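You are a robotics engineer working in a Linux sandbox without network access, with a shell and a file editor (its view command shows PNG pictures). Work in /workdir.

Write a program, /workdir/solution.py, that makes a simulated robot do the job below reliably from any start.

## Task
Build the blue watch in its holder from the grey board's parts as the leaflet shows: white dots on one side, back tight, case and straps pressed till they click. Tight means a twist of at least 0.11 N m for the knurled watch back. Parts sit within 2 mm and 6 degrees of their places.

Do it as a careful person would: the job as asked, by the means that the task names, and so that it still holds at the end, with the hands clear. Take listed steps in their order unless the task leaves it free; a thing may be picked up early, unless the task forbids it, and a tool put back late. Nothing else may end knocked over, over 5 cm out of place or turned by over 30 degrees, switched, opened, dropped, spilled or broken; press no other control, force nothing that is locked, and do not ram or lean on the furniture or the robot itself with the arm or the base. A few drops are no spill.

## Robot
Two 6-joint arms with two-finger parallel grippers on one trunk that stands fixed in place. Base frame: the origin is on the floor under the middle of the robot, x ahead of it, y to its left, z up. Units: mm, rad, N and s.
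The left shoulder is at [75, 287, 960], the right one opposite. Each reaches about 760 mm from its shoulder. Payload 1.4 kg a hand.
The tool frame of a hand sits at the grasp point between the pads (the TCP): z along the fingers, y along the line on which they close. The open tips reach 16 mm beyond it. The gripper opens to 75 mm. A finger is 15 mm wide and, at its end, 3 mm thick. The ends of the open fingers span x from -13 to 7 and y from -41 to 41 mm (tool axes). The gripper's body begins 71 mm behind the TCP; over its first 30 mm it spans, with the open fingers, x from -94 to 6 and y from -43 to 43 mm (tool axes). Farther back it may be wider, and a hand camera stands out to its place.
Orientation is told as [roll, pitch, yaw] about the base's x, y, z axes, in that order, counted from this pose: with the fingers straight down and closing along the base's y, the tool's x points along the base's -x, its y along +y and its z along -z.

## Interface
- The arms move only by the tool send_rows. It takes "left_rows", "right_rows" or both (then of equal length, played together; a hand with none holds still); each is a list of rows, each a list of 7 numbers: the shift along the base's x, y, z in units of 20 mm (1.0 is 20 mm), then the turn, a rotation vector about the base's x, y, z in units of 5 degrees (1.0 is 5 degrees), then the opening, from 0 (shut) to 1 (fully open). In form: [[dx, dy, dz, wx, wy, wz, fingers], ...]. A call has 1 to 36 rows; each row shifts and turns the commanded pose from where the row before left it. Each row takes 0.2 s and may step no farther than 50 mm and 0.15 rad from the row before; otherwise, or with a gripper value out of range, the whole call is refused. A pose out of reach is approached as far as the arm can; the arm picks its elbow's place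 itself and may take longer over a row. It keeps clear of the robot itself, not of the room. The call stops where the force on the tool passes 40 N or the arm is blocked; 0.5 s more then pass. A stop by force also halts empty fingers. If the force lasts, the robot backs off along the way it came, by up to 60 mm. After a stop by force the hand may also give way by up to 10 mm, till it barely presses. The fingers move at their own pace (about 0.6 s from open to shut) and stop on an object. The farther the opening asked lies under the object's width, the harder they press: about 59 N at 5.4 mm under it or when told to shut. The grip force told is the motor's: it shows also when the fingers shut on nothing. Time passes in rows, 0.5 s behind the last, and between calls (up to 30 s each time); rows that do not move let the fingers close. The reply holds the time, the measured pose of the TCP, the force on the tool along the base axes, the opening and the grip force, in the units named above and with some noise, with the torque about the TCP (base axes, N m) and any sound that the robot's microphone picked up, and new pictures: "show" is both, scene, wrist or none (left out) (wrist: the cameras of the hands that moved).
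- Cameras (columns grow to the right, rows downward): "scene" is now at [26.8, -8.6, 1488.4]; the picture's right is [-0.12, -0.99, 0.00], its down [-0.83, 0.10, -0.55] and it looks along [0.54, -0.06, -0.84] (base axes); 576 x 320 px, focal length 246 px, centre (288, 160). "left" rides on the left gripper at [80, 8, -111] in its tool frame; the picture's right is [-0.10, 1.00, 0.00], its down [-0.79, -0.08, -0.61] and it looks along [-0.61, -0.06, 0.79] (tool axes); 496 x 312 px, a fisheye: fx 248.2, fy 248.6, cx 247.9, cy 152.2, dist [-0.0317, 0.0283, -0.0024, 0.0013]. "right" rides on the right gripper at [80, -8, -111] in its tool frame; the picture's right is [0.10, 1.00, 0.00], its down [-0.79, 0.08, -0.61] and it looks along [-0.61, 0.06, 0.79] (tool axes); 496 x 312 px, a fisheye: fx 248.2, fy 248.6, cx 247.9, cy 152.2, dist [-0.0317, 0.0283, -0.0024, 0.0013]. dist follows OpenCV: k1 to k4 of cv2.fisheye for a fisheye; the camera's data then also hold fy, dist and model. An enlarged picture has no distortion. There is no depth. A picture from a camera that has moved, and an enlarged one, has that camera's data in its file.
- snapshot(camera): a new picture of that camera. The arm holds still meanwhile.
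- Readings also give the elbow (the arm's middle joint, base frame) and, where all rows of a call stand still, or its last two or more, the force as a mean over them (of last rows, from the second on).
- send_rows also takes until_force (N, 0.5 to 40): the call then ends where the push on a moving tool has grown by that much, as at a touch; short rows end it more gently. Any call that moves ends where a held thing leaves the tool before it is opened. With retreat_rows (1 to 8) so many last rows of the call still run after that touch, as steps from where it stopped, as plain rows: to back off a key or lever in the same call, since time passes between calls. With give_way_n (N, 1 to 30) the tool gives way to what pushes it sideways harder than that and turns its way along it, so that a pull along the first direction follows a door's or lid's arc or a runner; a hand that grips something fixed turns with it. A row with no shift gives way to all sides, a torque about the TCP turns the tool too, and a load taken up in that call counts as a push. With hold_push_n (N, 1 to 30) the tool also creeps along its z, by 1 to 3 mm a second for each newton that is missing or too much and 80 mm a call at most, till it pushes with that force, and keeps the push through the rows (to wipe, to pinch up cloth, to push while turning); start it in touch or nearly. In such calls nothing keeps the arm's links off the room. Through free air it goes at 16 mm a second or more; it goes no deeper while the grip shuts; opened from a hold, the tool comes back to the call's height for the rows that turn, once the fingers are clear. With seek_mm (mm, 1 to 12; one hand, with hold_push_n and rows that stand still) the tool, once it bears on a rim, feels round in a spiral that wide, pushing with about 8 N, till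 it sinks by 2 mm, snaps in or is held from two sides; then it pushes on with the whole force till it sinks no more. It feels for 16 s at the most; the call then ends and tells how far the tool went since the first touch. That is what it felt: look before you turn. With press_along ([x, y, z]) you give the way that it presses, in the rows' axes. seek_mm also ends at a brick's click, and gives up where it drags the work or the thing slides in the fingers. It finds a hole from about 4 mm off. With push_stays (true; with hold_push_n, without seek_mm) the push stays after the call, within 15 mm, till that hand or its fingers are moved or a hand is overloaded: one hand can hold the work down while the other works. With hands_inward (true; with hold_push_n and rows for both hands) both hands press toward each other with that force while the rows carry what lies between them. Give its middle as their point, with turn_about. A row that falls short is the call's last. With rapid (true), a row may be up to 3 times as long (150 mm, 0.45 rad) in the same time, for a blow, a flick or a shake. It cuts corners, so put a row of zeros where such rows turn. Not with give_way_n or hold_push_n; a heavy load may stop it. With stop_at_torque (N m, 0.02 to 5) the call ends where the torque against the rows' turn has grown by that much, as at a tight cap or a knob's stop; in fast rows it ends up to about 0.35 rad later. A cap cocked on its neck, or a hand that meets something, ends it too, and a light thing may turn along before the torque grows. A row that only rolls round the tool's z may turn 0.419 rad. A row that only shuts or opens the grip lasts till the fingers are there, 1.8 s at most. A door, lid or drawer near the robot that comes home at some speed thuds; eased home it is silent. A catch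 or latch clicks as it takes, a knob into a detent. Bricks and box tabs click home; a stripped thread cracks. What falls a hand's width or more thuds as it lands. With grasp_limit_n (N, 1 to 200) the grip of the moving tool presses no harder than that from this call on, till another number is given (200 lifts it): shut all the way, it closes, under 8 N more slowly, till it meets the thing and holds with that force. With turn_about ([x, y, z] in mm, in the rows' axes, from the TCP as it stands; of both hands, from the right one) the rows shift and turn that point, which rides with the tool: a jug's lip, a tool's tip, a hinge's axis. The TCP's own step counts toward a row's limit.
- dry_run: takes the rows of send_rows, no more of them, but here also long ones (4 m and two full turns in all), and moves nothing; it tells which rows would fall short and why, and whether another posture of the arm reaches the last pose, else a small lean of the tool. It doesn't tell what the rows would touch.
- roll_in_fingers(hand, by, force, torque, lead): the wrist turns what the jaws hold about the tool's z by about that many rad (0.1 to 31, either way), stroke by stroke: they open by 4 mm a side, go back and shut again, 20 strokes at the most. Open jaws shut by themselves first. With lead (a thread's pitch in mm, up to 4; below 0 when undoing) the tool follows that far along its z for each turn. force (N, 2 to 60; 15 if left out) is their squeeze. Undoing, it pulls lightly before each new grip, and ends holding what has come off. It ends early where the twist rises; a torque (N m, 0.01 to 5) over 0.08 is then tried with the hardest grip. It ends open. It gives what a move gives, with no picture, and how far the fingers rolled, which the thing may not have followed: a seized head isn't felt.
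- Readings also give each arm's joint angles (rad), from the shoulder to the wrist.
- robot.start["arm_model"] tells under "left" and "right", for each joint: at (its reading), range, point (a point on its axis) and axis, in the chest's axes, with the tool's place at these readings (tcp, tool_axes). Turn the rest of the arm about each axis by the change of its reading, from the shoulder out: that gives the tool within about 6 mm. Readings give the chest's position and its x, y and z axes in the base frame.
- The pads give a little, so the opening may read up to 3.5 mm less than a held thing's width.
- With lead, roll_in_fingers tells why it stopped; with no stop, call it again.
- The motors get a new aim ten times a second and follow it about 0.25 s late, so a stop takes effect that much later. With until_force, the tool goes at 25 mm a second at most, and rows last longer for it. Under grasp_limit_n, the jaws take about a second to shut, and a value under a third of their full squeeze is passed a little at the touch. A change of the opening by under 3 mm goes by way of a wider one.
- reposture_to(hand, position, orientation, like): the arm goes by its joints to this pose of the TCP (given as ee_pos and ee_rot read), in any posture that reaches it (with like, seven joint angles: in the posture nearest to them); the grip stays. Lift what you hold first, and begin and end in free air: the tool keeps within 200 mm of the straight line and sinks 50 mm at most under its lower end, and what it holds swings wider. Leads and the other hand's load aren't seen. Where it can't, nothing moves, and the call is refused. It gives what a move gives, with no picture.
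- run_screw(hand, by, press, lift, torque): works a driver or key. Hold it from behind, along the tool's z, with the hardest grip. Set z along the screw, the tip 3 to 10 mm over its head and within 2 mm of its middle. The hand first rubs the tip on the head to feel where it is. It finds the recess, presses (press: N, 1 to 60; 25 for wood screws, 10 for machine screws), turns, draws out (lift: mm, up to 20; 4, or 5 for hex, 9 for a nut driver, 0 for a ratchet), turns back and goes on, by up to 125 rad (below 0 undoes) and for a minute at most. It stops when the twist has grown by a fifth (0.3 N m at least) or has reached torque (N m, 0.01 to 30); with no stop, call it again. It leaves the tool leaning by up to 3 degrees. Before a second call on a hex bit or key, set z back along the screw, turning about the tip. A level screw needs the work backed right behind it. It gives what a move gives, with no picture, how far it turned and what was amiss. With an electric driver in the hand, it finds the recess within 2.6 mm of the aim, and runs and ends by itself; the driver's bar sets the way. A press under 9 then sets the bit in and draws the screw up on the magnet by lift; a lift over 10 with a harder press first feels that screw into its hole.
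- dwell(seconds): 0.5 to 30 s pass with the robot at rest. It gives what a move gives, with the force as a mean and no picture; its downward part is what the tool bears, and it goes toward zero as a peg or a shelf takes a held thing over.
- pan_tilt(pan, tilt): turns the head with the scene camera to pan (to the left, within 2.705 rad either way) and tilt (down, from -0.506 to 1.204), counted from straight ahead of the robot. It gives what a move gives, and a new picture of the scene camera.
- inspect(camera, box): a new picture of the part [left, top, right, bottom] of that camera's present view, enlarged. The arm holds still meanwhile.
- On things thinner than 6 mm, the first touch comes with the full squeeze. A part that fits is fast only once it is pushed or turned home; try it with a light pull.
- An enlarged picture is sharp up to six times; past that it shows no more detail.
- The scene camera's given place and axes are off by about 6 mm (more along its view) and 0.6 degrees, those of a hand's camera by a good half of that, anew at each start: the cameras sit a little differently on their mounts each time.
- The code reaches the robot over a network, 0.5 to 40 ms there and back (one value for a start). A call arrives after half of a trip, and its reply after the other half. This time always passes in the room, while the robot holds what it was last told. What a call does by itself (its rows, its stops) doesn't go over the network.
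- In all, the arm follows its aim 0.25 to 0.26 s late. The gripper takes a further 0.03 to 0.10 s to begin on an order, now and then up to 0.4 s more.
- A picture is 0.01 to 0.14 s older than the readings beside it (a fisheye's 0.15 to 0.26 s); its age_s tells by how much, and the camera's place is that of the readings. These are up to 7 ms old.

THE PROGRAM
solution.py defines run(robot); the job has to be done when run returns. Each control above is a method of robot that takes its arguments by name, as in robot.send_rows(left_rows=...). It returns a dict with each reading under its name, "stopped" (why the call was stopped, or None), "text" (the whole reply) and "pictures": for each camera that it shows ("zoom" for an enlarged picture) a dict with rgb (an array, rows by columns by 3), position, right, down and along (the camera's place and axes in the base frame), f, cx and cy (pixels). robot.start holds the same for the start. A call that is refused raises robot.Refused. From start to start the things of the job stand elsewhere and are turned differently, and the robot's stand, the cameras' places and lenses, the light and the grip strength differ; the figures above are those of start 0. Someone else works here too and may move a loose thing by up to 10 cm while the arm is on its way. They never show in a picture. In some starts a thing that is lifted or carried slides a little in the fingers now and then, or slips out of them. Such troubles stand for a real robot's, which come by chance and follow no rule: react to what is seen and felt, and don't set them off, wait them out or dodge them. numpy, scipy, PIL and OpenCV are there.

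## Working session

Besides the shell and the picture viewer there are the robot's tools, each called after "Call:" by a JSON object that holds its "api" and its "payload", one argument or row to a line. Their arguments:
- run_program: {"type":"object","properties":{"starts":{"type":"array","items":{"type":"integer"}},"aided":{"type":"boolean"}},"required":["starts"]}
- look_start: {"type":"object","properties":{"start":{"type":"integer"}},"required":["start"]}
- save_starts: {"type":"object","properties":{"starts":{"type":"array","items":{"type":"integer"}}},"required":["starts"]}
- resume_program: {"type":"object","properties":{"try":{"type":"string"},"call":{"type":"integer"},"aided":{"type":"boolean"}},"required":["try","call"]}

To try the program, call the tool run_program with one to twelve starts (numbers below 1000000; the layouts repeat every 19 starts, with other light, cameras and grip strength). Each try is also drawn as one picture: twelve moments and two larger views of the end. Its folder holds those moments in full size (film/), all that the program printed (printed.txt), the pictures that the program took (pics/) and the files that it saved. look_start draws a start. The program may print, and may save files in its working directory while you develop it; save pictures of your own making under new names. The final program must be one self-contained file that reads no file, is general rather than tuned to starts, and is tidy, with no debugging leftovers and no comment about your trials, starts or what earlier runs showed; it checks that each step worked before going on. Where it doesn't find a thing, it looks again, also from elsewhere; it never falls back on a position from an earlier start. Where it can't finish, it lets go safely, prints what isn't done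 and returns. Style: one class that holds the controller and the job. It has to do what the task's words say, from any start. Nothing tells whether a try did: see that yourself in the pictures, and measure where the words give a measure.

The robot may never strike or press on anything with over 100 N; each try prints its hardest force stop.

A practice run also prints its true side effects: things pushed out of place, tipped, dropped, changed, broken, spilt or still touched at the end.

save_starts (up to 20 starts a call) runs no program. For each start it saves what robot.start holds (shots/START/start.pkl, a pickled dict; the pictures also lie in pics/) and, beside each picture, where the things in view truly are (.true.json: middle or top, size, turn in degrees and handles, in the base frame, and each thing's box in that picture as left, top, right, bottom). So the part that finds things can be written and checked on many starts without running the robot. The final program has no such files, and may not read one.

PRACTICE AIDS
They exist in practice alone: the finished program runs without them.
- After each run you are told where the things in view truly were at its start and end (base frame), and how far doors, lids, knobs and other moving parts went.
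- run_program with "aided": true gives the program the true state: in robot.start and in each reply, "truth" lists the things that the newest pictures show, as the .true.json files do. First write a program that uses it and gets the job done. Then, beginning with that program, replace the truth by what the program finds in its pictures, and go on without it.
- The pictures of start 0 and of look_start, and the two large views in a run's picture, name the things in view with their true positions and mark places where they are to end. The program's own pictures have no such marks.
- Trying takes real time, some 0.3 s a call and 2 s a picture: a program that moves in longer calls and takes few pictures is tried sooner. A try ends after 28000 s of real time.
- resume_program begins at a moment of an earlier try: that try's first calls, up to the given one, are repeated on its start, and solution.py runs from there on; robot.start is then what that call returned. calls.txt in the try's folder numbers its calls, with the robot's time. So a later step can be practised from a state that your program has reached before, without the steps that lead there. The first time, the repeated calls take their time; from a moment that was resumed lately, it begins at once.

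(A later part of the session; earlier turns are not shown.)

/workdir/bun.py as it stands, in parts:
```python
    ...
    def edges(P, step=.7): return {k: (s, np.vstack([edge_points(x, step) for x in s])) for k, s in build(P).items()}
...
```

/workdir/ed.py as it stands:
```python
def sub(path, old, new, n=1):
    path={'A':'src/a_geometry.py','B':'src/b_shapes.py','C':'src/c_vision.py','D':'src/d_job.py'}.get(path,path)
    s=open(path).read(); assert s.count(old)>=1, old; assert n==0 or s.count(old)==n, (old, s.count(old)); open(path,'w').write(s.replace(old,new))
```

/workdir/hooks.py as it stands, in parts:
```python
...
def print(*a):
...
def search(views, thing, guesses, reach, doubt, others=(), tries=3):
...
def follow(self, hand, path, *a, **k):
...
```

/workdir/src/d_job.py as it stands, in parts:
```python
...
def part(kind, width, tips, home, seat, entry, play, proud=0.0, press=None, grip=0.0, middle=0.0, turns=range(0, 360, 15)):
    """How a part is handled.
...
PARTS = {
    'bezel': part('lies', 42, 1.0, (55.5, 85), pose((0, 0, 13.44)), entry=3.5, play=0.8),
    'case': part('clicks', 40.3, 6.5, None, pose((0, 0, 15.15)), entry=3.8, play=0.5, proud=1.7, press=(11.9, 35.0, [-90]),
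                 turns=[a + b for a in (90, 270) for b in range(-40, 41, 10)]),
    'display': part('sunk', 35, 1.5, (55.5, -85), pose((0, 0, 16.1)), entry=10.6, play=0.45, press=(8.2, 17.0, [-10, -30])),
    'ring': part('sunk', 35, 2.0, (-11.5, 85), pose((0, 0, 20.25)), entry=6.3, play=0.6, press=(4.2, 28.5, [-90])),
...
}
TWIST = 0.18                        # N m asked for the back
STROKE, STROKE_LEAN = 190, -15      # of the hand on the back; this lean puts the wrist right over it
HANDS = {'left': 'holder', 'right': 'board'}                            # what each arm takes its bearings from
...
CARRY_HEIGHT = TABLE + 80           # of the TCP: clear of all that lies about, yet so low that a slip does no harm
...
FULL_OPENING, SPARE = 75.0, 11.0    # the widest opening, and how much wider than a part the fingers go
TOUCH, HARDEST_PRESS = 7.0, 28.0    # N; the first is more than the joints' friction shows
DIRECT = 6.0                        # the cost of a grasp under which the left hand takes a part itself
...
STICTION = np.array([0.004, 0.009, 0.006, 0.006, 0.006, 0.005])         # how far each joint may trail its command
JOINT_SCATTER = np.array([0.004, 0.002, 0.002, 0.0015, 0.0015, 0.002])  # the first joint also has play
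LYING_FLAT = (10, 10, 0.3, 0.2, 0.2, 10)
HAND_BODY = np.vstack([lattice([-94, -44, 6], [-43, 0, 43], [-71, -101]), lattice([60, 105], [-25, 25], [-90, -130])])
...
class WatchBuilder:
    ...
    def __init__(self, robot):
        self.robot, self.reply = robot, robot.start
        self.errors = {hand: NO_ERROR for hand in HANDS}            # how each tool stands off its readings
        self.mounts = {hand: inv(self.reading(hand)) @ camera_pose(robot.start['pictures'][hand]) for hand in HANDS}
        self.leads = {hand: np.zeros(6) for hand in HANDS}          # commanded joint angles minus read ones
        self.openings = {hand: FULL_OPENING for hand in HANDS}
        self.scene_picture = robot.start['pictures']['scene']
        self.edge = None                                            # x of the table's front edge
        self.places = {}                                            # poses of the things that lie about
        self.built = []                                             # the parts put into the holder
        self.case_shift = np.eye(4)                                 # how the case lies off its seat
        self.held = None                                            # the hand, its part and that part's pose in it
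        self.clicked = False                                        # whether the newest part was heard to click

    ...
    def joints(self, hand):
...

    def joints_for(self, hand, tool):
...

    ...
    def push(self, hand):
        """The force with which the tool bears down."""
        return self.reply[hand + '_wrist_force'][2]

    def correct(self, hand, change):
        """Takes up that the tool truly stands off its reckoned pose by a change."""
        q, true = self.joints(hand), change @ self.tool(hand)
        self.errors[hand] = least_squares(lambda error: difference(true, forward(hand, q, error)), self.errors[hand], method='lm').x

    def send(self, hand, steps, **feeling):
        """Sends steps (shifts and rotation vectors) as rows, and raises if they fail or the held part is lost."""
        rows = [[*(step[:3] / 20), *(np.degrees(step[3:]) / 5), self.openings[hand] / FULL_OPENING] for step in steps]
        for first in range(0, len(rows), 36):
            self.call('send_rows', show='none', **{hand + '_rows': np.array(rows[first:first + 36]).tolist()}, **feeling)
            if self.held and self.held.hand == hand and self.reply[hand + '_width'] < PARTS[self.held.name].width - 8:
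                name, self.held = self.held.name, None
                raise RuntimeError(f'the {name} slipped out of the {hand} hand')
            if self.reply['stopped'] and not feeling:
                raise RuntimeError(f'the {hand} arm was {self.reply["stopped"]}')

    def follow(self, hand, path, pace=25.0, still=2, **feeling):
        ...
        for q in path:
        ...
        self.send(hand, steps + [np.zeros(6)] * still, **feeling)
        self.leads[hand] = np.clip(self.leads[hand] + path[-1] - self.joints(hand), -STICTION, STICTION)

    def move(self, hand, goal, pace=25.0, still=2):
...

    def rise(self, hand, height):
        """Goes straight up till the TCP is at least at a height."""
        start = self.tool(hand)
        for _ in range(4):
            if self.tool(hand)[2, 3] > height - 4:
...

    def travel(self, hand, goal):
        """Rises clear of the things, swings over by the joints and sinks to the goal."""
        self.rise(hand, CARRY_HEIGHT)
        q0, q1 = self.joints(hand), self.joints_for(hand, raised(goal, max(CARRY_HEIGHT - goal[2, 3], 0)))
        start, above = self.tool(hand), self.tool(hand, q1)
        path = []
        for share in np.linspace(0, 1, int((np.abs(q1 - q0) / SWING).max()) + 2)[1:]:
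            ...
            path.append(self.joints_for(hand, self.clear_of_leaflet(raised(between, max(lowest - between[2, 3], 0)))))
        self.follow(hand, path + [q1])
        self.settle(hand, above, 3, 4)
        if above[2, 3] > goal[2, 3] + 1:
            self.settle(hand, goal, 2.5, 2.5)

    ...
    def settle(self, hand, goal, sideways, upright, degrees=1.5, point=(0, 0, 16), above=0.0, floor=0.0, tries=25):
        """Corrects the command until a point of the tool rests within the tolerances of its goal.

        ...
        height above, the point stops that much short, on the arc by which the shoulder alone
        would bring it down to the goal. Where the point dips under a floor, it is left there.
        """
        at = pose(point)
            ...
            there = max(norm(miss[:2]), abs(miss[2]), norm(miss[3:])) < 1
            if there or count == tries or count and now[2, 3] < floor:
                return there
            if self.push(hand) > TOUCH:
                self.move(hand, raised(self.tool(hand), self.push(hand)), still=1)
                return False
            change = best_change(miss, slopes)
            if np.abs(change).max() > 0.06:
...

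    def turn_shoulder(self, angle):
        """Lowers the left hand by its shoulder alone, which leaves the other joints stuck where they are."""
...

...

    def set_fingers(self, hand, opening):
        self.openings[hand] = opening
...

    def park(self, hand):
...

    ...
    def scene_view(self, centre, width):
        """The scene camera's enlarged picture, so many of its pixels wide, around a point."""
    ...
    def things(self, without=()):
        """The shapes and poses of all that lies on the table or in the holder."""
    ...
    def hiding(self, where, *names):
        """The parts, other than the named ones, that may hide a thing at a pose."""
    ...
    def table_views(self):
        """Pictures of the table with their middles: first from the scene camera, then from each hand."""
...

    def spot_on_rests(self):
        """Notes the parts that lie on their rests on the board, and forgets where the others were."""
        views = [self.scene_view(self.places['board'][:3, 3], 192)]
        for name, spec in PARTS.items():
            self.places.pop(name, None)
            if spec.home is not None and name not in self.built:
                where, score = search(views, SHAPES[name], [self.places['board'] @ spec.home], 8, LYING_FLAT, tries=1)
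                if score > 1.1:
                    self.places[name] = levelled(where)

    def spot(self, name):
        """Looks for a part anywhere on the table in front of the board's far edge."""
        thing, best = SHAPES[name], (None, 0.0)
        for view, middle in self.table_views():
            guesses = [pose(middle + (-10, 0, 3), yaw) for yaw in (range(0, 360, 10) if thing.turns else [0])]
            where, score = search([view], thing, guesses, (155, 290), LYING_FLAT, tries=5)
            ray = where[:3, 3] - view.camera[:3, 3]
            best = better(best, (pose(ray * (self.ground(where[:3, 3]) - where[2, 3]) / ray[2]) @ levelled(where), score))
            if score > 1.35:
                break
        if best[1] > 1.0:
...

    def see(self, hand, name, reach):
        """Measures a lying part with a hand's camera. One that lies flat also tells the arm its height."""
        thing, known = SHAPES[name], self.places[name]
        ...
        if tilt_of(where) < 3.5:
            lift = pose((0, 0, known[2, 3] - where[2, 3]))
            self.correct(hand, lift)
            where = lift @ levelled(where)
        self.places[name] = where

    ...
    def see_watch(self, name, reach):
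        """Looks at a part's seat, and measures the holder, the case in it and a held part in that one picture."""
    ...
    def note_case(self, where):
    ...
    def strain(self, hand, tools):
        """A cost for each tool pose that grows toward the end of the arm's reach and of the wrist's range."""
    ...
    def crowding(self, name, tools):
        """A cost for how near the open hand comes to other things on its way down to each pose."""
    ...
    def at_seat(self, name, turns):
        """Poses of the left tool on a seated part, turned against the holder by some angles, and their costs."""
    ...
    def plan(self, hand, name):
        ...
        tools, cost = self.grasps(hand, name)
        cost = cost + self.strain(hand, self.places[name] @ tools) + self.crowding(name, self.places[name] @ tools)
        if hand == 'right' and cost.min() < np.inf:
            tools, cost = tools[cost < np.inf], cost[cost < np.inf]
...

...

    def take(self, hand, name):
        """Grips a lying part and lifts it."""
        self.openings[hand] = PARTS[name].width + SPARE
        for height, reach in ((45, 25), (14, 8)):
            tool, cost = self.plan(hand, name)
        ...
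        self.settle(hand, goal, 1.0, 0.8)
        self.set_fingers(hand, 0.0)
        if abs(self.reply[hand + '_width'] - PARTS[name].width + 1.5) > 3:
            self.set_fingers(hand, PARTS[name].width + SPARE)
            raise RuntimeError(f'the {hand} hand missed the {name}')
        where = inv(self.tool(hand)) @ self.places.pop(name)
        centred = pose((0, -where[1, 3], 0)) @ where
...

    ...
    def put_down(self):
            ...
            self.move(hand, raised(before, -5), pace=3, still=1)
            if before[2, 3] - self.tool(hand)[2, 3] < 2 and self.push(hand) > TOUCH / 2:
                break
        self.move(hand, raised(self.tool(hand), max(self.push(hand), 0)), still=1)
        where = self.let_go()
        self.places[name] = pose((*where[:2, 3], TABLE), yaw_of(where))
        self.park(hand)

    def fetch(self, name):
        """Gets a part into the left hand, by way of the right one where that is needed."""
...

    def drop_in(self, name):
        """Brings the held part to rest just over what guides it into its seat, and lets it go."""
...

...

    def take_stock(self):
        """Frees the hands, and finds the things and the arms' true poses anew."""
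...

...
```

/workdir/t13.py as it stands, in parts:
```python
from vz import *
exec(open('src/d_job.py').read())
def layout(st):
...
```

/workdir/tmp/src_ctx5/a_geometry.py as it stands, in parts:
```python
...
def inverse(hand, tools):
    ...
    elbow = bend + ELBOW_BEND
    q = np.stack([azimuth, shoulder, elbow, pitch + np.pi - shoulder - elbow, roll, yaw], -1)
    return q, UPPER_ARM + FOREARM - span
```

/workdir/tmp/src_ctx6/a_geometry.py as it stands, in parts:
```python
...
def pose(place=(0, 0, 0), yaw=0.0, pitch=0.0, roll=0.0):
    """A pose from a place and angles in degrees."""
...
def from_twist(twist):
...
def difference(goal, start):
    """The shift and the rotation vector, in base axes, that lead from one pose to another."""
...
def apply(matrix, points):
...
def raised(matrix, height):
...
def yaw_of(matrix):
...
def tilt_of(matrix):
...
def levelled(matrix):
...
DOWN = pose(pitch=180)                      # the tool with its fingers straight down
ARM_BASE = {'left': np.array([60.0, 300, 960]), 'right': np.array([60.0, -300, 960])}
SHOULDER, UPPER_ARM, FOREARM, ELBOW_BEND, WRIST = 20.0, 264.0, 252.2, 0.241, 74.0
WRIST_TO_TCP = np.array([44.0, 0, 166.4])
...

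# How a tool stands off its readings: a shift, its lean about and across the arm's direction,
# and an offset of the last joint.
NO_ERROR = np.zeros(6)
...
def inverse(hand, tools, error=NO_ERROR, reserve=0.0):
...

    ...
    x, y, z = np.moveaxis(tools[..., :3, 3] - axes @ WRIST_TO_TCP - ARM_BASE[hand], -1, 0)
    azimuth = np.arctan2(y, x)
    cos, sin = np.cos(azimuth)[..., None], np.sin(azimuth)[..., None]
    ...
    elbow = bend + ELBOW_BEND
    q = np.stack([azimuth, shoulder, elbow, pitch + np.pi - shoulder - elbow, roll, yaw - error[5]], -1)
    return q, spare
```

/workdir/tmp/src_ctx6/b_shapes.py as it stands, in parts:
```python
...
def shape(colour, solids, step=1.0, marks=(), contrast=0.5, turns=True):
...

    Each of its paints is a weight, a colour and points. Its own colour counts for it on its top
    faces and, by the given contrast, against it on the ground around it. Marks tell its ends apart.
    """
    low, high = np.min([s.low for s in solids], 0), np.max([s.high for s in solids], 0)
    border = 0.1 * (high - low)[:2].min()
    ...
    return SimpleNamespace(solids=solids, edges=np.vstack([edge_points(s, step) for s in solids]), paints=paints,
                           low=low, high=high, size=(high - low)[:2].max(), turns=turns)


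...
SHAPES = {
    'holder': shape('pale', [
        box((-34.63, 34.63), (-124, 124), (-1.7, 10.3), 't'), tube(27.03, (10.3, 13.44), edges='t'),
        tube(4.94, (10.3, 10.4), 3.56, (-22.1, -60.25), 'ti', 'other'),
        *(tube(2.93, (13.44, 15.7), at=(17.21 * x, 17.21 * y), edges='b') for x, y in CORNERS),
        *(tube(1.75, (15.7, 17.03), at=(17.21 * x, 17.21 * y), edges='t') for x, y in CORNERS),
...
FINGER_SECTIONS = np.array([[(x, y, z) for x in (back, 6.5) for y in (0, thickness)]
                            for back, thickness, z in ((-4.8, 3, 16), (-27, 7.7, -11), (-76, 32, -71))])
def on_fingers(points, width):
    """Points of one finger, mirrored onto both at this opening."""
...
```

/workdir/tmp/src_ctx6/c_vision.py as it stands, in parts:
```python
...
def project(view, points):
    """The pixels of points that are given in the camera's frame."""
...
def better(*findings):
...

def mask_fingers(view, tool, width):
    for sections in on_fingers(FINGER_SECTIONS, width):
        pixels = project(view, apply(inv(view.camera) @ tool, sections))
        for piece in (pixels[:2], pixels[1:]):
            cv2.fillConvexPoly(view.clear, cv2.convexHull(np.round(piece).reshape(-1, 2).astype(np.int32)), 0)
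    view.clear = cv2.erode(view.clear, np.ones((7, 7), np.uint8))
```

View /workdir/shots/3/pics/000_scene.png

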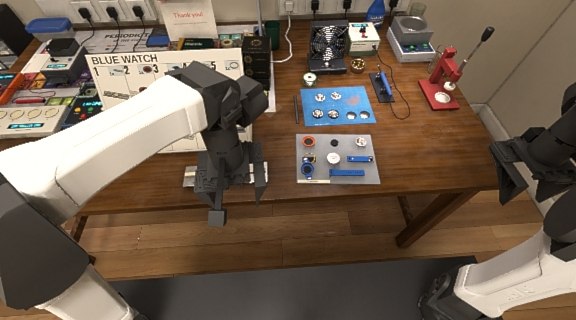

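```bash
cd /workdir && cat t20.py; cat > t25.py <<'EOF'
import numpy as np, glob
np.set_printoptions(suppress=True, linewidth=200, precision=0)
ST = np.array([4, 9, 6, 6, 6, 5.])
for f in sorted(glob.glob('runs/038_start*/joints.txt')):
    lag = {'l': np.zeros(6), 'r': np.zeros(6)}; n = 0; out = []; was = False
    for line in open(f):
        w = line.split(); h = w[1]; v = np.array(w[2:], float); cmd, got, F, P = v[:6], v[6:12], v[12:15], v[15:18]
        if np.abs(cmd).max() > 250: lag[h][:] = 0; continue
        lag[h] += cmd - got; n += 1
        only2 = np.abs(np.delete(cmd, 1)).max() < .01
        bad = (np.abs(lag[h]) > 5 * ST).any()
        if bad and not only2 and not was: out.append((w[0], h, lag[h].copy(), F, P))
        was = bad
    print(f, n, len(out))
    for o in out[:7]: print('   ', *o)
EOF
python3 t25.py
```

```text
import glob,numpy as np
np.set_printoptions(suppress=True,linewidth=200,precision=0)
allW=[];allF=[]
for d in sorted(glob.glob('runs/03[78]_start*')):
    W={'l':np.zeros(6),'r':np.zeros(6)}; out=[]; mx=0; F=[]
    for l in open(d+'/joints.txt'):
        p=l.split(); n=int(p[0]); h=p[1]; v=np.array(p[2:],float); cmd,got,f,pos=v[:6],v[6:12],v[12:15],v[15:]
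        if np.abs(cmd).max()>65 or (abs(cmd[1]) in (8,25) and np.abs(cmd).sum()==abs(cmd[1])): W[h]=np.zeros(6); continue
        W[h]=W[h]+cmd-got
        if pos[2]>838: allW.append(np.abs(W[h])); F.append(f)
        if np.abs(W[h]).max()>45: out.append((n,int(np.abs(W[h]).argmax()),int(np.abs(W[h]).max()),round(float(np.linalg.norm(f)))))
    F=np.array(F); print(d[5:],'free F max',np.abs(F).max(0).round(1).tolist(),len(out),out[::max(1,len(out)//6)])
allW=np.array(allW); print(len(allW),np.percentile(allW,[50,95,99,100],axis=0))
runs/038_start0/joints.txt 643 3
    138 r [ -7.   5.  34. -32.   2.  -1.] [0. 0. 5.] [400.  -4. 805.]
    364 r [ -5.  45.  22. -40.  12.   9.] [-1.  0.  6.] [400.  17. 802.]
    748 r [  3.  -7.  31. -15.   7.  -6.] [-0. -1.  0.] [393. 134. 828.]
runs/038_start12/joints.txt 300 10
    49 r [  4.   9.  34. -16. -13.  -9.] [ 0. -1.  3.] [417. 179. 814.]
    76 l [ -1. -33.  31.  -7.  -8.  -2.] [ 0. -0.  0.] [442. 162. 798.]
    79 l [ -1. -51.  33.  -7.  -8.   2.] [-0.  1. -2.] [439. 163. 853.]
    104 l [ -3.   2. -40.  24.   4.   0.] [ 4. -2. -1.] [450.  23. 851.]
    147 r [  1.  12. -37.  23.  -9.  -3.] [-0. -0.  0.] [399. 178. 843.]
    262 l [  0.  -8.  37. -27.  -2.   2.] [-1.  1. -0.] [455.  18. 849.]
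    286 l [ -4.  -7.  35. -23.   6.  13.] [-2.  0. -1.] [461.  16. 909.]
runs/038_start14/joints.txt 633 6
    27 l [ -3.  -7.  31. -22.  10.   1.] [ 0.  1. -0.] [514.  17. 826.]
    332 l [ -2.  -5.  31. -21.  -3.   2.] [0. 0. 1.] [445.  12. 833.]
    391 l [  8. -18.  33. -10.  -4.  -8.] [-1.  2.  0.] [444. -60. 811.]
    398 l [  7. -18.  31. -14.  -5.  -8.] [ 1. -1.  0.] [445. -61. 814.]
    731 r [ -6. -12.  31. -15.   1.   8.] [-2. -1. -0.] [347. 144. 802.]
    733 r [ -6.  -5.  37. -30.  -1.   8.] [-2. -1.  3.] [348. 144. 797.]
runs/038_start3/joints.txt 1008 17
    66 l [ -2. -10.  30. -13.   1.   0.] [-0. -0.  0.] [398. -16. 817.]
    128 l [  3. -43.  34. -21. -11.  -1.] [-0. -0. -1.] [459. -93. 863.]
    186 l [  1. -10.  31. -15.  -0.   1.] [ 1. -1. -0.] [464. 151. 840.]
    242 r [ -2.  32.  24. -31.  -2.  -2.] [1. 1. 5.] [397.   8. 799.]
    318 l [ -8.  24.  34. -27. -12.   9.] [-1.  1.  6.] [460. 153. 823.]
    346 r [  1. -10.  34. -22.  -5.  -9.] [ 1. -0.  0.] [495. -89. 823.]
    413 l [ -2. -14. -33.  23.  -3. -13.] [0. 0. 0.] [392. -13. 850.]
runs/038_start4/joints.txt 776 14
    25 l [  0. -33.  40. -21.  -4.   3.] [-2.  2. -1.] [494. -41. 852.]
    35 l [  4. -11.  31.  -8.   3.  -8.] [-0. -0.  0.] [500. -38. 819.]
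    56 l [  4. -29.  31. -12.  -4.  -3.] [ 1. -1. -1.] [497. -36. 810.]
    125 r [ -7.  14.  22. -32.   6.  -5.] [-1. -1.  6.] [388.  43. 804.]
    140 l [  1. -32.  32. -14.  -8.  -8.] [ 1. -1.  0.] [388.  46. 863.]
    301 l [-11.  15.  37. -23. -15.  -8.] [2. 1. 8.] [411. 212. 824.]
    342 l [ -7.  19.  35. -20. -17.  -7.] [1. 0. 8.] [409. 212. 825.]
runs/038_start5/joints.txt 1056 13
    134 r [ -1.  -7.  34. -23.  -5. -13.] [-0. -0. -1.] [398. -46. 812.]
    136 r [ -1.  -9.  35. -24.  -5. -13.] [-0. -1.  2.] [398. -45. 802.]
    256 r [  3.  33.  19. -32.  -4.  -4.] [1. 1. 5.] [414. -65. 797.]
    285 l [  0. -13. -33.  28.  -2. -11.] [-1.  1. -0.] [407. -73. 852.]
    451 l [  2.  23.  36. -32.   4.   0.] [-2.  0.  6.] [460. 105. 823.]
    599 l [ -1.  23.  42. -29.  15.   5.] [-1. -1.  7.] [461. 106. 822.]
    611 l [  2.  18. -32.  18.  -9.  -6.] [-1. -0.  0.] [422. 119. 850.]
runs/038_start6/joints.txt 429 6
    285 l [ -8.  10.  19. -32.   8.  -6.] [ 1. -2.  3.] [408.  51. 827.]
    287 l [ -8.  27.  10. -32.   0.  -6.] [ 0. -1.  5.] [407.  51. 827.]
    334 l [-14.  49.  11.  23. -36.  -7.] [-0.  0.  5.] [406.  43. 826.]
    359 l [ -6.  40.   9. -50. -13. -12.] [-1.  0.  6.] [394.  53. 823.]
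    454 l [ 2.  2. 32. 15. -6.  6.] [ 0. -1.  2.] [366. -69. 810.]
    456 l [ 0. 13. 35.  8. -8.  7.] [-2.  1.  4.] [366. -68. 809.]
runs/038_start8/joints.txt 652 6
    23 l [  1. -25.  57. -33.  -5.  -1.] [-3.  1.  0.] [553.  23. 859.]
    147 l [  2.   3.  11. -33.  -3.   7.] [-2.  0.  2.] [395. 115. 808.]
    252 r [ -5. -11.  37. -17. -13.   5.] [0. 1. 0.] [ 554. -141.  825.]
    498 l [  0. -27. -12.  32.   0.   4.] [-1. -0.  0.] [467. 210. 829.]
    738 r [ -2.  19.  29. -36.   8.   8.] [ 0. -1.  8.] [391. 155. 810.]
    766 l [  0.   2.   1. -31.  -4.  -2.] [-1.  1.  3.] [392. 179. 795.]
```

```bash
cd /workdir && cat t21.py; python3 t21.py 'runs/038_start*' | cut -c1-200
```

```text
import re,glob,sys,collections,numpy as np
S=collections.defaultdict(list)
for d in sorted(glob.glob(sys.argv[1])):
    ctx=''
    for l in open(d+'/dev.txt'):
        if l[0] not in ' P': ctx=l.split()[0]
        m=re.match(r'\s+\[([\d, ]+)\] search (.+?) n=(\d+) r=(.+?) score ([\d.-]+)',l)
        if m and m[2] not in('holder','board','leaflet') and ctx in('calibrate','spot','take','examine'): S[m[2],ctx,m[4]].append((float(m[5]),d[5:].replace('_start','/')+':'+m[1]))
for k in sorted(S):
    v=sorted(S[k]); print(k,len(v),'med',v[len(v)//2][0],'low',[f'{a}@{b}' for a,b in v[:3]])
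('back', 'calibrate', '8') 14 med 1.74 low ['0.84@038/12:51', '1.64@038/5:6', '1.65@038/5:73']
('back', 'examine', '1.5') 13 med 1.68 low ['1.51@038/4:84, 85', '1.6@038/14:63, 64', '1.62@038/14:53, 54']
('back', 'examine', '8') 13 med 1.68 low ['1.52@038/4:84, 85', '1.6@038/14:63, 64', '1.62@038/14:53, 54']
('back', 'spot', '(155, 290)') 1 med 1.8 low ['1.8@038/12:53']
('back', 'take', '25') 12 med 1.77 low ['1.6@038/14:47', '1.6@038/14:47', '1.63@038/8:49']
('back', 'take', '8') 14 med 1.64 low ['1.57@038/4:78', '1.57@038/4:78', '1.61@038/14:48']
('bezel', 'calibrate', '8') 8 med 1.82 low ['1.6@038/8:6', '1.72@038/5:6', '1.75@038/12:6']
('bezel', 'examine', '1.5') 8 med 1.87 low ['1.84@038/8:13, 14', '1.85@038/0:17, 18', '1.85@038/12:16, 17']
('bezel', 'examine', '8') 8 med 1.87 low ['1.84@038/8:13, 14', '1.85@038/0:17, 18', '1.85@038/12:16, 17']
('bezel', 'take', '25') 13 med 1.94 low ['1.9@038/0:8', '1.9@038/12:8', '1.93@038/4:8']
('bezel', 'take', '8') 13 med 1.94 low ['1.89@038/0:9', '1.9@038/12:12', '1.92@038/0:12']
('buckle strap', 'calibrate', '8') 14 med 1.74 low ['1.7@038/5:73', '1.71@038/8:6', '1.73@038/12:42']
('buckle strap', 'examine', '1.5') 6 med 1.91 low ['1.87@038/0:82, 83', '1.9@038/14:74, 75', '1.9@038/5:131, 132']
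('buckle strap', 'examine', '8') 6 med 1.91 low ['1.87@038/0:82, 83', '1.89@038/4:107, 108', '1.9@038/5:131, 132']
('buckle strap', 'take', '25') 12 med 2.04 low ['2.02@038/14:65', '2.02@038/3:101', '2.02@038/5:125']
('buckle strap', 'take', '8') 12 med 2.05 low ['1.99@038/14:66', '1.99@038/8:69', '2.04@038/14:69']
('case', 'examine', '1.5') 8 med 1.85 low ['1.82@038/0:26, 27', '1.82@038/14:24, 25', '1.83@038/5:27, 28']
('case', 'examine', '2') 101 med 1.77 low ['0.25@038/6:79', '1.28@038/4:85', '1.29@038/4:84']
('case', 'examine', '8') 8 med 1.85 low ['1.82@038/0:26, 27', '1.82@038/14:24, 25', '1.83@038/5:27, 28']
('case', 'spot', '(155, 290)') 8 med 1.65 low ['1.39@038/3:7', '1.43@038/0:7', '1.45@038/14:7']
('case', 'take', '25') 16 med 1.95 low ['1.51@038/3:20', '1.88@038/12:21', '1.89@038/12:18']
('case', 'take', '8') 15 med 1.9 low ['1.74@038/12:22', '1.74@038/3:21', '1.82@038/5:23']
('closed case', 'examine', '3') 22 med 1.52 low ['1.4@038/0:83', '1.43@038/14:75', '1.43@038/14:89']
('display', 'calibrate', '8') 12 med 1.82 low ['0.78@038/12:51', '0.85@038/6:69', '0.87@038/6:60']
('display', 'examine', '1.5') 25 med 1.73 low ['1.47@038/3:38, 39', '1.58@038/3:42, 43', '1.65@038/4:55, 56']
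('display', 'examine', '8') 25 med 1.85 low ['1.54@038/3:38, 39', '1.56@038/3:42, 43', '1.62@038/14:39, 40']
('display', 'spot', '(155, 290)') 4 med 1.95 low ['1.42@038/12:43', '1.42@038/12:52', '1.95@038/6:70']
('display', 'take', '25') 23 med 2.07 low ['1.31@038/12:44', '1.33@038/12:44', '1.46@038/12:54']
('display', 'take', '8') 23 med 2.03 low ['1.3@038/12:45', '1.4@038/12:55', '1.41@038/12:55']
('holed strap', 'calibrate', '8') 14 med 2.11 low ['1.56@038/12:51', '1.83@038/0:6', '1.94@038/8:6']
('holed strap', 'examine', '1.5') 5 med 1.9 low ['1.86@038/8:90, 91', '1.88@038/0:99, 100', '1.9@038/14:88, 89']
('holed strap', 'examine', '8') 5 med 1.93 low ['1.88@038/8:90, 91', '1.91@038/14:88, 89', '1.93@038/0:99, 100']
('holed strap', 'take', '25') 12 med 2.65 low ['2.49@038/5:135', '2.51@038/8:84', '2.54@038/3:113']
('holed strap', 'take', '8') 12 med 2.59 low ['2.51@038/3:114', '2.52@038/5:136', '2.57@038/14:82']
('ring', 'calibrate', '8') 14 med 1.61 low ['1.25@038/3:6', '1.44@038/12:42', '1.45@038/12:6']
('ring', 'examine', '1.5') 12 med 1.56 low ['1.48@038/14:45, 46', '1.48@038/8:47, 48', '1.54@038/3:52, 53']
('ring', 'examine', '8') 12 med 1.66 low ['1.22@038/14:45, 46', '1.28@038/0:51, 52', '1.3@038/5:91, 92']
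('ring', 'take', '25') 9 med 1.94 low ['1.88@038/14:41', '1.93@038/0:43', '1.93@038/0:46']
('ring', 'take', '8') 9 med 1.92 low ['1.85@038/14:42', '1.89@038/5:85', '1.9@038/8:44']
```

```bash
cd /workdir && cat > t26.py <<'EOF'
import re,glob,sys
for d in sorted(glob.glob(sys.argv[1])):
    out=[]; ctx=''
    for l in open(d+'/dev.txt'):
        if l.startswith('mount'): ctx=l.split()[1]
        if l.startswith('  TRUTH') and 'display' in l:
            T=eval(l[8:]); out.append(f"{ctx[:4]}:{T['holder'][2]+90:.0f}/{T['case'][2]+90:.0f}/{T['display'][2]+90:.0f}" + (f" z{T['back'][1][2]:.0f}" if 'back' in T and ctx=='back' else ''))
        if l.startswith('  turned'):
            T=eval(l[l.index('{'):]); out.append(f"[{l.split()[1]}:{T['case'][1]+90:.0f}/{T['display'][1]+90:.0f} b{T['back'][1]:.0f}]")
    print(d[5:],' '.join(out))
EOF
python3 t26.py 'runs/038_start*'; ls runs/038_start0; tail -30 runs/038_start0/printed.txt | cut -c1-250
```

```text
038_start0 disp:0/0/2 ring:0/0/2 [190:-1/1 b-41] [190:-1/0 b130] [162:0/0 b-32] [1:-1/-2 b-32] back:0/-1/-2 z810 back:0/-1/-2 z810 buck:0/-1/-2 hole:0/0/-1 hole:0/0/-1
038_start12 
038_start14 disp:0/0/3 ring:0/0/3 [190:-1/1 b35] [190:0/2 b-154] [149:0/3 b58] [10:0/3 b48] back:0/0/3 z810 back:0/0/3 z810 buck:0/0/2 hole:0/0/3 hole:0/0/3
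038_start3 disp:0/0/-13 ring:0/0/-13 [190:-1/-14 b-9] [190:-1/-15 b162] [32:-1/-14 b128] [98:1/-12 b30] [24:0/-12 b5] back:0/0/-12 z810 back:0/0/-12 z810 buck:0/0/-12 hole:0/1/-12 hole:0/1/-12
038_start4 disp:0/0/2 ring:0/0/2 [190:-1/1 b-115] [190:0/1 b56] [154:0/1 b-98] [5:1/3 b-105] back:0/1/3 z810 back:0/1/3 z810 buck:0/1/3 hole:0/1/2 hole:0/1/2
038_start5 disp:0/0/0 ring:0/0/0 [57:1/0 b108] [25:1/0 b82] back:0/1/0 z811 [21:0/1 b60] [190:-1/-1 b-129] [190:-1/-1 b42] [49:0/-1 b-7] [3:1/0 b-11] back:0/1/0 z810 back:0/1/0 z810 buck:0/0/0
038_start6 
038_start8 disp:0/0/1 ring:0/0/1 [190:-1/1 b37] [190:0/4 b-152] [12:1/4 b-166] [143:0/5 b51] [4:0/5 b46] back:0/0/5 z810 back:0/0/5 z810 buck:0/0/4 hole:0/-1/4 hole:0/-1/4
calls.txt
dev.txt
film
film.png
joints.txt
pics
printed.txt
solution.py
v
The watch is built.
```

```bash
cd /workdir && cp -r src tmp/src_ctx8 && cat > /tmp/e.py <<'EOF'
import sys; sys.path.insert(0, '/workdir')
from ed import sub
s = open('src/a_geometry.py').read()
i = s.index('# How a tool stands off its readings')
s = s[:i] + '''NO_ERROR = np.zeros(6)                      # how an arm stands off its readings: a shift, and offsets of the wrist joints


def forward(hand, q, error=NO_ERROR):
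    """The tool's pose for the joints (azimuth, shoulder, elbow, wrist pitch, roll and yaw)."""
    q = q + np.r_[0, 0, 0, error[3:]]
    pitch, forearm = q[1] + q[2] + q[3] - np.pi, q[1] + q[2] - ELBOW_BEND
    out = SHOULDER + UPPER_ARM * np.sin(q[1]) + FOREARM * np.sin(forearm) - WRIST * np.sin(pitch)
    up = UPPER_ARM * np.cos(q[1]) + FOREARM * np.cos(forearm) - WRIST * np.cos(pitch)
    wrist = from_twist(np.r_[out, 0, up, Rotation.from_euler('YXZ', [pitch, q[4], q[5]]).as_rotvec()])
    return pose(ARM_BASE[hand] + error[:3], np.degrees(q[0])) @ wrist @ DOWN @ pose(WRIST_TO_TCP)


def inverse(hand, tools, error=NO_ERROR, reserve=0.0):
    """The joints for one or many tool poses, and by how much the arm could stretch farther.

    The joints leave the arm at least a reserve to stretch, even if they then fall short.
    """
    axes = tools[..., :3, :3]
    x, y, z = np.moveaxis(tools[..., :3, 3] - axes @ WRIST_TO_TCP - ARM_BASE[hand] - error[:3], -1, 0)
''' + s[s.index('    azimuth = np.arctan2(y, x)'):]
s = s.replace('''roll, yaw - error[5]], -1)
    return q, spare''', '''roll, yaw], -1)
    return q - np.r_[0, 0, 0, error[3:]], spare''')
open('src/a_geometry.py', 'w').write(s)

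sub('B', '''low=low, high=high, size=(high - low)[:2].max(), turns=turns)''', '''low=low, high=high, size=(high - low)[:2].max(), turns=turns, sure=1.65 if colour == 'pale' else 1.35)''')
sub('B', '''Marks tell its ends apart.
''', '''Marks tell its ends apart.
    Sure is the score at which it cannot be mistaken; a pale thing is mistaken more easily.
''')
sub('C', '''def mask_fingers(view, tool, width):
    for sections in on_fingers(FINGER_SECTIONS, width):
        pixels = project(view, apply(inv(view.camera) @ tool, sections))
        for piece in (pixels[:2], pixels[1:]):
            cv2.fillConvexPoly(view.clear, cv2.convexHull(np.round(piece).reshape(-1, 2).astype(np.int32)), 0)
''', '''def mask(view, where, points):
    """Leaves out of a picture what some points of a thing enclose."""
    pixels = project(view, apply(inv(view.camera) @ where, points.reshape(-1, 3)))
    cv2.fillConvexPoly(view.clear, cv2.convexHull(np.clip(np.round(pixels), -9999, 9999).astype(np.int32)), 0)


def mask_fingers(view, tool, width):
    for sections in on_fingers(FINGER_SECTIONS, width):
        mask(view, tool, sections[:2])
        mask(view, tool, sections[1:])
''')

D = lambda a, b: sub('D', a, b)
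D("TWIST = 0.18 ", "TWIST = 0.2  ")
D("TOUCH, HARDEST_PRESS = 7.0, 28.0 ", "TOUCH, HARDEST_PRESS = 6.0, 28.0 ")
D("""        self.leads = {hand: np.zeros(6) for hand in HANDS}          # commanded joint angles minus read ones
""", """        self.leads = {hand: np.zeros(6) for hand in HANDS}          # where each joint's command lies within its stiction
        self.lags = {hand: np.zeros(6) for hand in HANDS}           # what each joint has fallen behind since it swung free
""")
D("""        self.clicked = False                                        # whether""", """        self.misses = []                                            # tool poses at which a grip has failed
        self.clicked = False                                        # whether""")
D("""        return self.reply[hand + '_wrist_force'][2]
""", """        return self.reply[hand + '_wrist_force'][2]

    def touching(self, hand):
        return norm(np.multiply(self.reply[hand + '_wrist_force'], (0.7, 0.7, 1))) > TOUCH
""")
D("""**feeling)
            if self.held and self.held.hand == hand and self.reply""", """**feeling)
            stop = self.reply['stopped']
            if stop:
                self.lags[hand] = np.zeros(6)
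            if self.held and self.held.hand == hand and self.reply""")
D("""            if self.reply['stopped'] and not feeling:
                raise RuntimeError(f'the {hand} arm was {self.reply["stopped"]}')
""", """            if stop and not feeling and (self.held or 'left the tool' not in stop):
                raise RuntimeError(f'the {hand} arm was {stop}')
""")
D("""        self.leads[hand] = np.clip(self.leads[hand] + path[-1] - self.joints(hand), -STICTION, STICTION)
""", """        if not self.reply['stopped']:
            trail = path[-1] - self.joints(hand)
            self.leads[hand] = np.clip(self.leads[hand] + trail, -STICTION, STICTION)
            self.lags[hand] = self.lags[hand] + trail
""")
D('''    def rise(self, hand, height):
        """Goes straight up till the TCP is at least at a height."""
        start = self.tool(hand)
''', '''    def relax(self, hand):
        """Takes back what the command has run ahead of an arm that bears on something."""
        if self.push(hand) > TOUCH / 2 or self.touching(hand):
            self.follow(hand, [self.joints(hand) - self.lags[hand]], pace=10, still=1)

    def rise(self, hand, height):
        """Goes straight up till the TCP is at least at a height."""
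        self.relax(hand)
        start = self.tool(hand)
''')
D("""        self.follow(hand, path + [q1])
""", """        self.follow(hand, path + [q1])
        self.lags[hand] = np.zeros(6)
""")
D("""to the goal. Where the point dips under a floor, it is left there.
""", """to the goal. Where the point dips under a floor or the hand touches
        something, it is left there.
""")
D("""            if there or count == tries or count and now[2, 3] < floor:
                return there
            if self.push(hand) > TOUCH:
                self.move(hand, raised(self.tool(hand), self.push(hand)), still=1)
                return False
""", """            if there or count == tries or count and now[2, 3] < floor or self.touching(hand):
                return there
""")
s = open('src/d_job.py').read()
s = s[:s.index('    def turn_shoulder')] + s[s.index('    def set_fingers'):]
open('src/d_job.py', 'w').write(s)

D('''    def spot_on_rests(self):
        """Notes the parts that lie on their rests on the board, and forgets where the others were."""
        views = [self.scene_view(self.places['board'][:3, 3], 192)]
        for name, spec in PARTS.items():
            self.places.pop(name, None)
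            if spec.home is not None and name not in self.built:
                where, score = search(views, SHAPES[name], [self.places['board'] @ spec.home], 8, LYING_FLAT, tries=1)
                if score > 1.1:
                    self.places[name] = levelled(where)
''', '''    def spot_near(self, name, view, guess, reach):
        """Notes a part's pose if a picture shows it lying near a guess."""
        where, score = search([view], SHAPES[name], [guess], reach, LYING_FLAT, tries=1)
        if score > SHAPES[name].sure - 0.25:
            self.places[name] = levelled(where)

    def spot_on_rests(self):
        """Notes the parts that lie on their rests on the board, and forgets where the others were."""
        view = self.scene_view(self.places['board'][:3, 3], 192)
        for name, spec in PARTS.items():
            self.places.pop(name, None)
            if spec.home is not None and name not in self.built:
                self.spot_near(name, view, self.places['board'] @ spec.home, 8)
''')
D("""        for view, middle in self.table_views():
""", """        for view, middle in self.table_views():
            for other, place in self.things(('board', 'leaflet', 'holder')):
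                if other.paints[0][1] == thing.paints[0][1]:
                    mask(view, place, other.edges[:, :3])
""")
D("if score > 1.35:\n                break", "if score > thing.sure:\n                break")
D("One that lies flat also tells the arm its height.", "One that lies flat also tells the arm where it is.")
D("""            lift = pose((0, 0, known[2, 3] - where[2, 3]))
            self.correct(hand, lift)
            where = lift @ levelled(where)
""", """            shift = pose(np.clip((known - where)[:3, 3], -ARM_DOUBT, ARM_DOUBT))
            self.correct(hand, shift)
            where = shift @ levelled(where)
""")
D("LYING_FLAT = (", "ARM_DOUBT = np.array([8.0, 8.0, 15.0])                                  # how far off an arm may be, away from its bearings\nLYING_FLAT = (")
D("""        cost = cost + self.strain(hand, self.places[name] @ tools) + self.crowding(name, self.places[name] @ tools)
""", """        goals = self.places[name] @ tools
        cost = cost + self.strain(hand, goals) + self.crowding(name, goals)
        for missed in self.misses:
            cost += 12 * (np.abs(goals[:, :3, 1] @ missed[:3, 1]) > 0.94) * (norm(goals[:, :3, 3] - missed[:3, 3], axis=1) < 20)
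""")
D("""        self.openings[hand] = PARTS[name].width + SPARE
        for height, reach in ((45""", """        self.openings[hand], bearings = PARTS[name].width + SPARE, self.errors[hand]
        for height, reach in ((45""")
D("""        self.set_fingers(hand, 0.0)
        if abs(self.reply[hand + '_width'] - PARTS[name].width + 1.5) > 3:
            self.set_fingers(hand, PARTS[name].width + SPARE)
            raise RuntimeError(f'the {hand} hand missed the {name}')
""", """        if not self.grip(hand, name, goal):
            self.misses.append(goal)
            raise RuntimeError(f'the {hand} hand missed the {name}')
""")
D("""        self.rise(hand, CARRY_HEIGHT)

    def let_go""", """        self.rise(hand, CARRY_HEIGHT)
        self.errors[hand] = bearings

    def let_go""")
D('''    def take(self, hand, name):''', '''    def grip(self, hand, name, goal):
        """Shuts the fingers if the hand has got to its goal, and tells whether they hold the part."""
        self.relax(hand)
        if norm((goal - self.tool(hand))[:3, 3]) < 3.5:
            self.set_fingers(hand, 0.0)
            if abs(self.reply[hand + '_width'] - PARTS[name].width + 1.5) < 3:
                return True
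            self.set_fingers(hand, PARTS[name].width + SPARE)
        return False

    def take(self, hand, name):''')
D("""self.push(hand) > TOUCH / 2:
                break
        self.move(hand, raised(self.tool(hand), max(self.push(hand), 0)), still=1)
""", """self.push(hand) > 0.6 * TOUCH:
                break
        self.relax(hand)
""")
D("""yaw_of(where))
        self.park(hand)
""", """yaw_of(where))
        self.park(hand)
        self.spot_near(name, self.scene_view(spot[:3, 3], 40 + SHAPES[name].size * 1.4), self.places[name], 15)
""")

s = open('src/d_job.py').read()
s = s[:s.index('    def drop_in')] + '''    def entry(self):
        """The height over its seat at which the held part, or the fingers around it, meet the watch."""
        spec = PARTS[self.held.name]
        tips = apply(inv(self.held.pose), on_fingers(FINGER_SECTIONS[0], spec.width))[..., 2].min()
        if tips < -3.5:
            raise RuntimeError(f'the {self.held.name} has slid in the fingers')
        return spec.entry + (max(0.3 - tips, 0) if spec.kind == 'sunk' else 0)

    def drop_in(self, name):
        """Brings the held part to rest just over what guides it into its seat, and lets it go."""
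        spec, self.clicked = PARTS[name], False
        degrees = np.array([2.3, 2.3, 1.8 if SHAPES[name].turns else 10])
        self.travel('left', raised(self.seat(name), spec.entry + 14) @ inv(self.held.pose))
        self.see_watch(name, 15)
        gap = 2.3
        catching = self.seat(name)[2, 3] + spec.entry if spec.kind == 'screws' else 0.0    # a thread takes hold down there
        for count in range(16):
            play, height = spec.play + 0.04 * count, self.entry() + gap
            limits = (0.8 * play, 1.3, degrees) if count else (1.2, 1.5, 0.8)
            goal = raised(self.seat(name), height if count else height + 1) @ inv(self.held.pose)
            if not self.settle('left', goal, *limits, self.held.pose[:3, 3], floor=catching, tries=12):
                gap = min(gap + 0.4, 3.5)
            self.see_watch(name, 5)
            where = self.tool('left') @ self.held.pose
            miss = difference(where, self.seat(name))
            aimed = norm(miss[:2]) < play and miss[2] < height + 2.2 and norm(np.degrees(miss[3:]) / degrees) < 1.1
            if aimed or self.clicked or where[2, 3] < catching and norm(miss[:2]) < 1.2:
                self.relax('left')
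                self.let_go()
                self.built.append(name)
                return
            if self.touching('left'):
                self.rise('left', self.tool('left')[2, 3] + 10)
        raise RuntimeError(f'the {name} does not come to rest over its seat')

    def examine(self, name, degrees):
        """Looks from two sides at a part that was put in, and tells its pose and whether that is its seat."""
        thing, spec, views = SHAPES[name], PARTS[name], []
        self.rise('left', CARRY_HEIGHT)
        self.openings['left'] = 65.0
        for yaw, back in ((-20, 35), (-90, 0)):
            over = self.places['holder'] @ pose(spec.seat[:3, 3] * (1, 0.5, 0) + (0, 0, 62), yaw)
            self.travel('left', over @ pose((-back, 0, 0), pitch=-5) @ DOWN)
            views.append(self.see_watch(name, 12))
        seat = self.seat(name)
        others, yaws = self.hiding(seat, name), spread(24, 8) if thing.turns and spec.kind == 'sunk' else [0]
        guesses = [seat @ pose((0, 0, z), yaw) for z in {0.0, spec.proud} for yaw in yaws]
        seated, score = search(views, thing, guesses, 1.5, (1, 1, 1, 1, 1, 2), others, 1)
        guesses = [seat @ pose((0, 0, z), yaw, pitch, roll)
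                   for z in (2, 5, 8) for yaw in yaws for pitch in spread(8, 8) for roll in spread(8, 8)]
        where, score = better((seated, score + 0.03), search(views, thing, guesses, 8, (2, 2, 2, 4, 4, 4), others))
        if score < 1.15:
            self.built.remove(name)
            raise RuntimeError(f'the {name} is not to be seen in the holder')
        miss = difference(where, seat)
        right = norm(miss[:2]) < 1.9 and miss[2] < spec.proud + 1.2 and norm(miss[3:5]) < 0.06 and abs(miss[5]) < np.radians(degrees)
        if right and name == 'case':
            self.note_case(where)
        return where, right

    def press(self, name, height, force):
        """Presses with the fingertips on a part that stands so high over its seat, up to a force or a click.

        Only the shoulder turns, which leaves the other joints stuck where they were aimed.
        """
        spec = PARTS[name]
        top, self.openings['left'], turns = spec.press
        tools, cost = self.at_seat(name, turns)
        tool = raised(tools[cost.argmin()], top + height - spec.tips)
        self.travel('left', raised(self.seat(name) @ tool, 9))
        for _ in range(2):
            self.see_watch(name, 8)
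            self.settle('left', self.seat(name) @ tool, 0.6, 2, above=4)
        for _ in range(28):
            if self.clicked or self.push('left') > force:
                break
            self.follow('left', [self.joints('left') + (0, 0.008, 0, 0, 0, 0)], still=1)

    def nudge(self, name, where, force):
        """Presses on a part that lies askew in the case, wriggles it toward its low side and turns it true."""
        miss, downhill = difference(where, self.seat(name)), where[:2, 2]
        self.press(name, miss[2] + 10 * norm(downhill), force)
        start, centre, tilted = self.tool('left'), pose(where[:3, 3]), tilt_of(where) > 2
        shift = 4 * downhill / norm(downhill) if tilted else -miss[:2]
        for turn in (7, -7, 0) if tilted else (0, 0):
            self.move('left', centre @ pose((*shift, 0), turn - np.degrees(miss[5])) @ inv(centre) @ start, pace=1.5)

    def stroke(self):
        """Grips the back and turns it, bearing down on it, till the twist rises; tells the angle turned."""
        bearing = np.degrees(np.arctan2(*(self.seat('back')[:3, 3] - ARM_BASE['left'])[1::-1]))
        tool = pose((0, 0, 3.6), bearing + STROKE / 2 - yaw_of(self.seat('back')), STROKE_LEAN) @ DOWN @ pose((-1.5, 0, -16))
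        self.openings['left'] = PARTS['back'].width + SPARE
        self.travel('left', raised(self.seat('back') @ tool, 14))
        self.see_watch('back', 12)
        self.settle('left', raised(self.seat('back') @ tool, 3), 1, 1.5)
        self.see_watch('back', 5)
        self.settle('left', self.seat('back') @ tool, 0.7, 0.8, 1.0)
        if not self.grip('left', 'back', self.seat('back') @ tool):
            raise RuntimeError('the left hand missed the back')
        start, centre = self.tool('left'), pose(self.seat('back')[:3, 3])
        path = [self.joints_for('left', centre @ pose(yaw=-turn) @ inv(centre) @ start) for turn in np.linspace(0, STROKE, 34)]
        self.follow('left', path, still=1, hold_push_n=3, press_along=[0, 0, -1], stop_at_torque=TWIST)
        turned, stop = (yaw_of(start @ inv(self.tool('left'))) + 60) % 360 - 60, str(self.reply['stopped'])
        self.openings['left'] = PARTS['back'].width + SPARE
        self.move('left', raised(self.tool('left'), 20), pace=5)
        return turned if 'torque' in stop else STROKE

    def screw(self):
        """Turns the back till the twist has ended two strokes running at their start, or till the fingers must be slipping."""
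        turns = []
        while sum(turns) < 7 * STROKE and len(turns) < 14 and (len(turns) < 2 or max(turns[-2:]) > 15):
            turns.append(self.stroke())

    def mount(self, name):
        """Does one step of the leaflet, going on from where an earlier attempt at it ended."""
        spec, fastened = PARTS[name], False
        for count in range(9):
            if name not in self.built:
                self.fetch(name)
                self.drop_in(name)
                fastened = False
            if spec.kind == 'clicks' and self.clicked:
                return
            where, right = self.examine(name, 1.8 + 0.3 * count if spec.kind == 'sunk' else 5)
            miss = difference(where, self.seat(name))
            if right and (not spec.proud or fastened and miss[2] < 0.3 + 0.06 * count):
                return
            if right and spec.kind == 'clicks':
                self.press(name, spec.proud, HARDEST_PRESS)
            elif right:
                self.screw()
            elif spec.kind in ('sunk', 'screws') and norm(miss[:2]) < 6:
                self.nudge(name, where, TOUCH + 5 * (count % 3) * (tilt_of(where) > 2))
            else:
                self.built.remove(name)
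                self.places[name] = where
            fastened = right
            self.relax('left')
        raise RuntimeError(f'the {name} does not go home')

''' + s[s.index('    def take_stock'):]
open('src/d_job.py', 'w').write(s)
EOF
python3 /tmp/e.py && ./mk.sh x0.py && grep -n "leant\|ease_off\|turn_shoulder" src/*.py hooks.py t13.py; for s in 0 3 4 5 8 14; do awk '/^mount back/{f=1} /^mount buckle/{f=0} f' runs/038_start$s/dev.txt | grep RESULT | cut -c1-90; done; cat t13.py | head -40
```

```text
  RESULT True [ 0.1 -0.1  1.  -0.1 -0.2 -0. ] true (507, [460.0, 161.0, 811.0], 148.0, 0)
  RESULT True [ 0.  -0.  -0.1 -0.2 -0.2 -0. ] true (600, [460.0, 159.0, 810.0], -32.0, 0)
  RESULT True [ 0.1 -0.1  1.  -0.2 -0.3 -0. ] true (833, [460.0, 160.0, 811.0], 180.0, 0)
  RESULT True [ 0.1 -0.  -0.  -0.1 -0.3 -0. ] true (975, [460.0, 159.0, 810.0], 5.0, 0)
  RESULT True [0.1 0.4 1.7 0.8 0.4 0. ] true (705, [410.0, 210.0, 811.0], 74.0, 0)
  RESULT True [ 0.1 -0.  -0.  -0.2 -0.3 -0. ] true (788, [410.0, 210.0, 810.0], -105.0, 0)
  RESULT True [ 0.1 -0.1  1.  -0.1 -0.3  0. ] true (976, [460.0, 110.0, 811.0], 166.0, 0)
  RESULT True [ 0.1  0.   0.9  0.  -0.2  0. ] true (1025, [460.0, 110.0, 811.0], 82.0, 0)
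  RESULT True [ 0.1 -0.  -0.  -0.2 -0.3 -0. ] true (1144, [460.0, 110.0, 810.0], -11.0, 0)
  RESULT True [ 0.1 -0.   1.  -0.1 -0.3  0. ] true (452, [460.0, 210.0, 811.0], -134.0, 0)
  RESULT True [ 0.1 -0.1 -0.1 -0.1 -0.4  0. ] true (583, [460.0, 210.0, 810.0], 46.0, 0)
  RESULT True [ 0.1 -0.1  1.  -0.2 -0.3  0. ] true (440, [410.0, 210.0, 811.0], -137.0, 0)
  RESULT True [ 0.1 -0.1 -0.1 -0.2 -0.3  0. ] true (552, [410.0, 210.0, 810.0], 48.0, 0)
from vz import *
exec(open('src/d_job.py').read())
def layout(st):
    T={}
    for f in glob.glob(f'shots/{st}/pics/*.true.json'):
        d=json.load(open(f))
        for t in (d if isinstance(d,list) else d['things']): T[t['name']]=t
    h=[(460,160),(410,160),(410,160),(460,160),(410,210),(460,110),(410,60),(460,110),(460,210),(460,110),(410,110),(460,160),(460,10),(460,160),(410,210),(410,60),None,None,None][st]
    if TN['holder'] not in T: T[TN['holder']]=dict(centre=[*h,793],yaw=-90)
    T.setdefault(TN['leaflet'],dict(centre=np.add(T[TN['holder']]['centre'],(185,110,120)),yaw=-90))
    return T
def builder(st,err=0):
    T=layout(st); b=WatchBuilder.__new__(WatchBuilder); b.errors={h:np.r_[err*np.random.randn(3)*4,err*np.random.randn(3)*.04] for h in HANDS}; b.built=[]; b.held=None; b.case_shift=np.eye(4)
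    P=lambda n,z: pose((*T[TN[n]]['centre'][:2],z),T[TN[n]]['yaw']+90)
    b.places={'holder':P('holder',781.7),'board':P('board',780),'leaflet':P('leaflet',781)@pose((-92,0,0),0,-55)}
    b.edge=b.places['holder'][0,3]-90
    for n,s in PARTS.items():
        if s.home is not None: b.places[n]=b.places['board']@s.home
    if TN['case'] in T: b.places['case']=P('case',max(T[TN['case']]['centre'][2]-6,780))
    return b
def info(b,hand,tool):
    q,sp=inverse(hand,tool,b.errors[hand]); r=Rotation.from_matrix((tool@DOWN)[:3,:3]).as_euler('xyz',degrees=True)
    return f'{hand[0].upper()}(y{r[2]:.0f} l{r[1]:.0f} s{sp:.0f})'
if __name__=='__main__':
  for st in map(int,sys.argv[1:]):
    b=builder(st); out=[]
    for n in PARTS:
        if n not in b.places: out.append(n+' unseen'); b.built.append(n); continue
        s=n[:4]+':'
        for k in range(3):
            t,c=b.plan('left',n)
            if c<DIRECT: break
            tr,cr=b.plan('right',n)
            if c<cr+8: break
            s+=info(b,'right',b.places[n]@tr)+f'{cr:.0f}'
            if cr==np.inf: break
            hp=inv(tr); b.places.pop(n); spots,cost=b.relays(n); tools=spots@tr
            sp=spots[(cost+b.strain('right',tools)+b.crowding(n,tools)).argmin()]; b.places[n]=sp; s+=f'>{sp[0,3]-b.edge:.0f},{sp[1,3]-b.places["holder"][1,3]:.0f}>'
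        t,c=b.plan('left',n); s+=info(b,'left',b.places[n]@t)+f'{c:.0f}'; out.append(s); b.places.pop(n); b.built.append(n)
    print(st,' '.join(out),flush=True)
```

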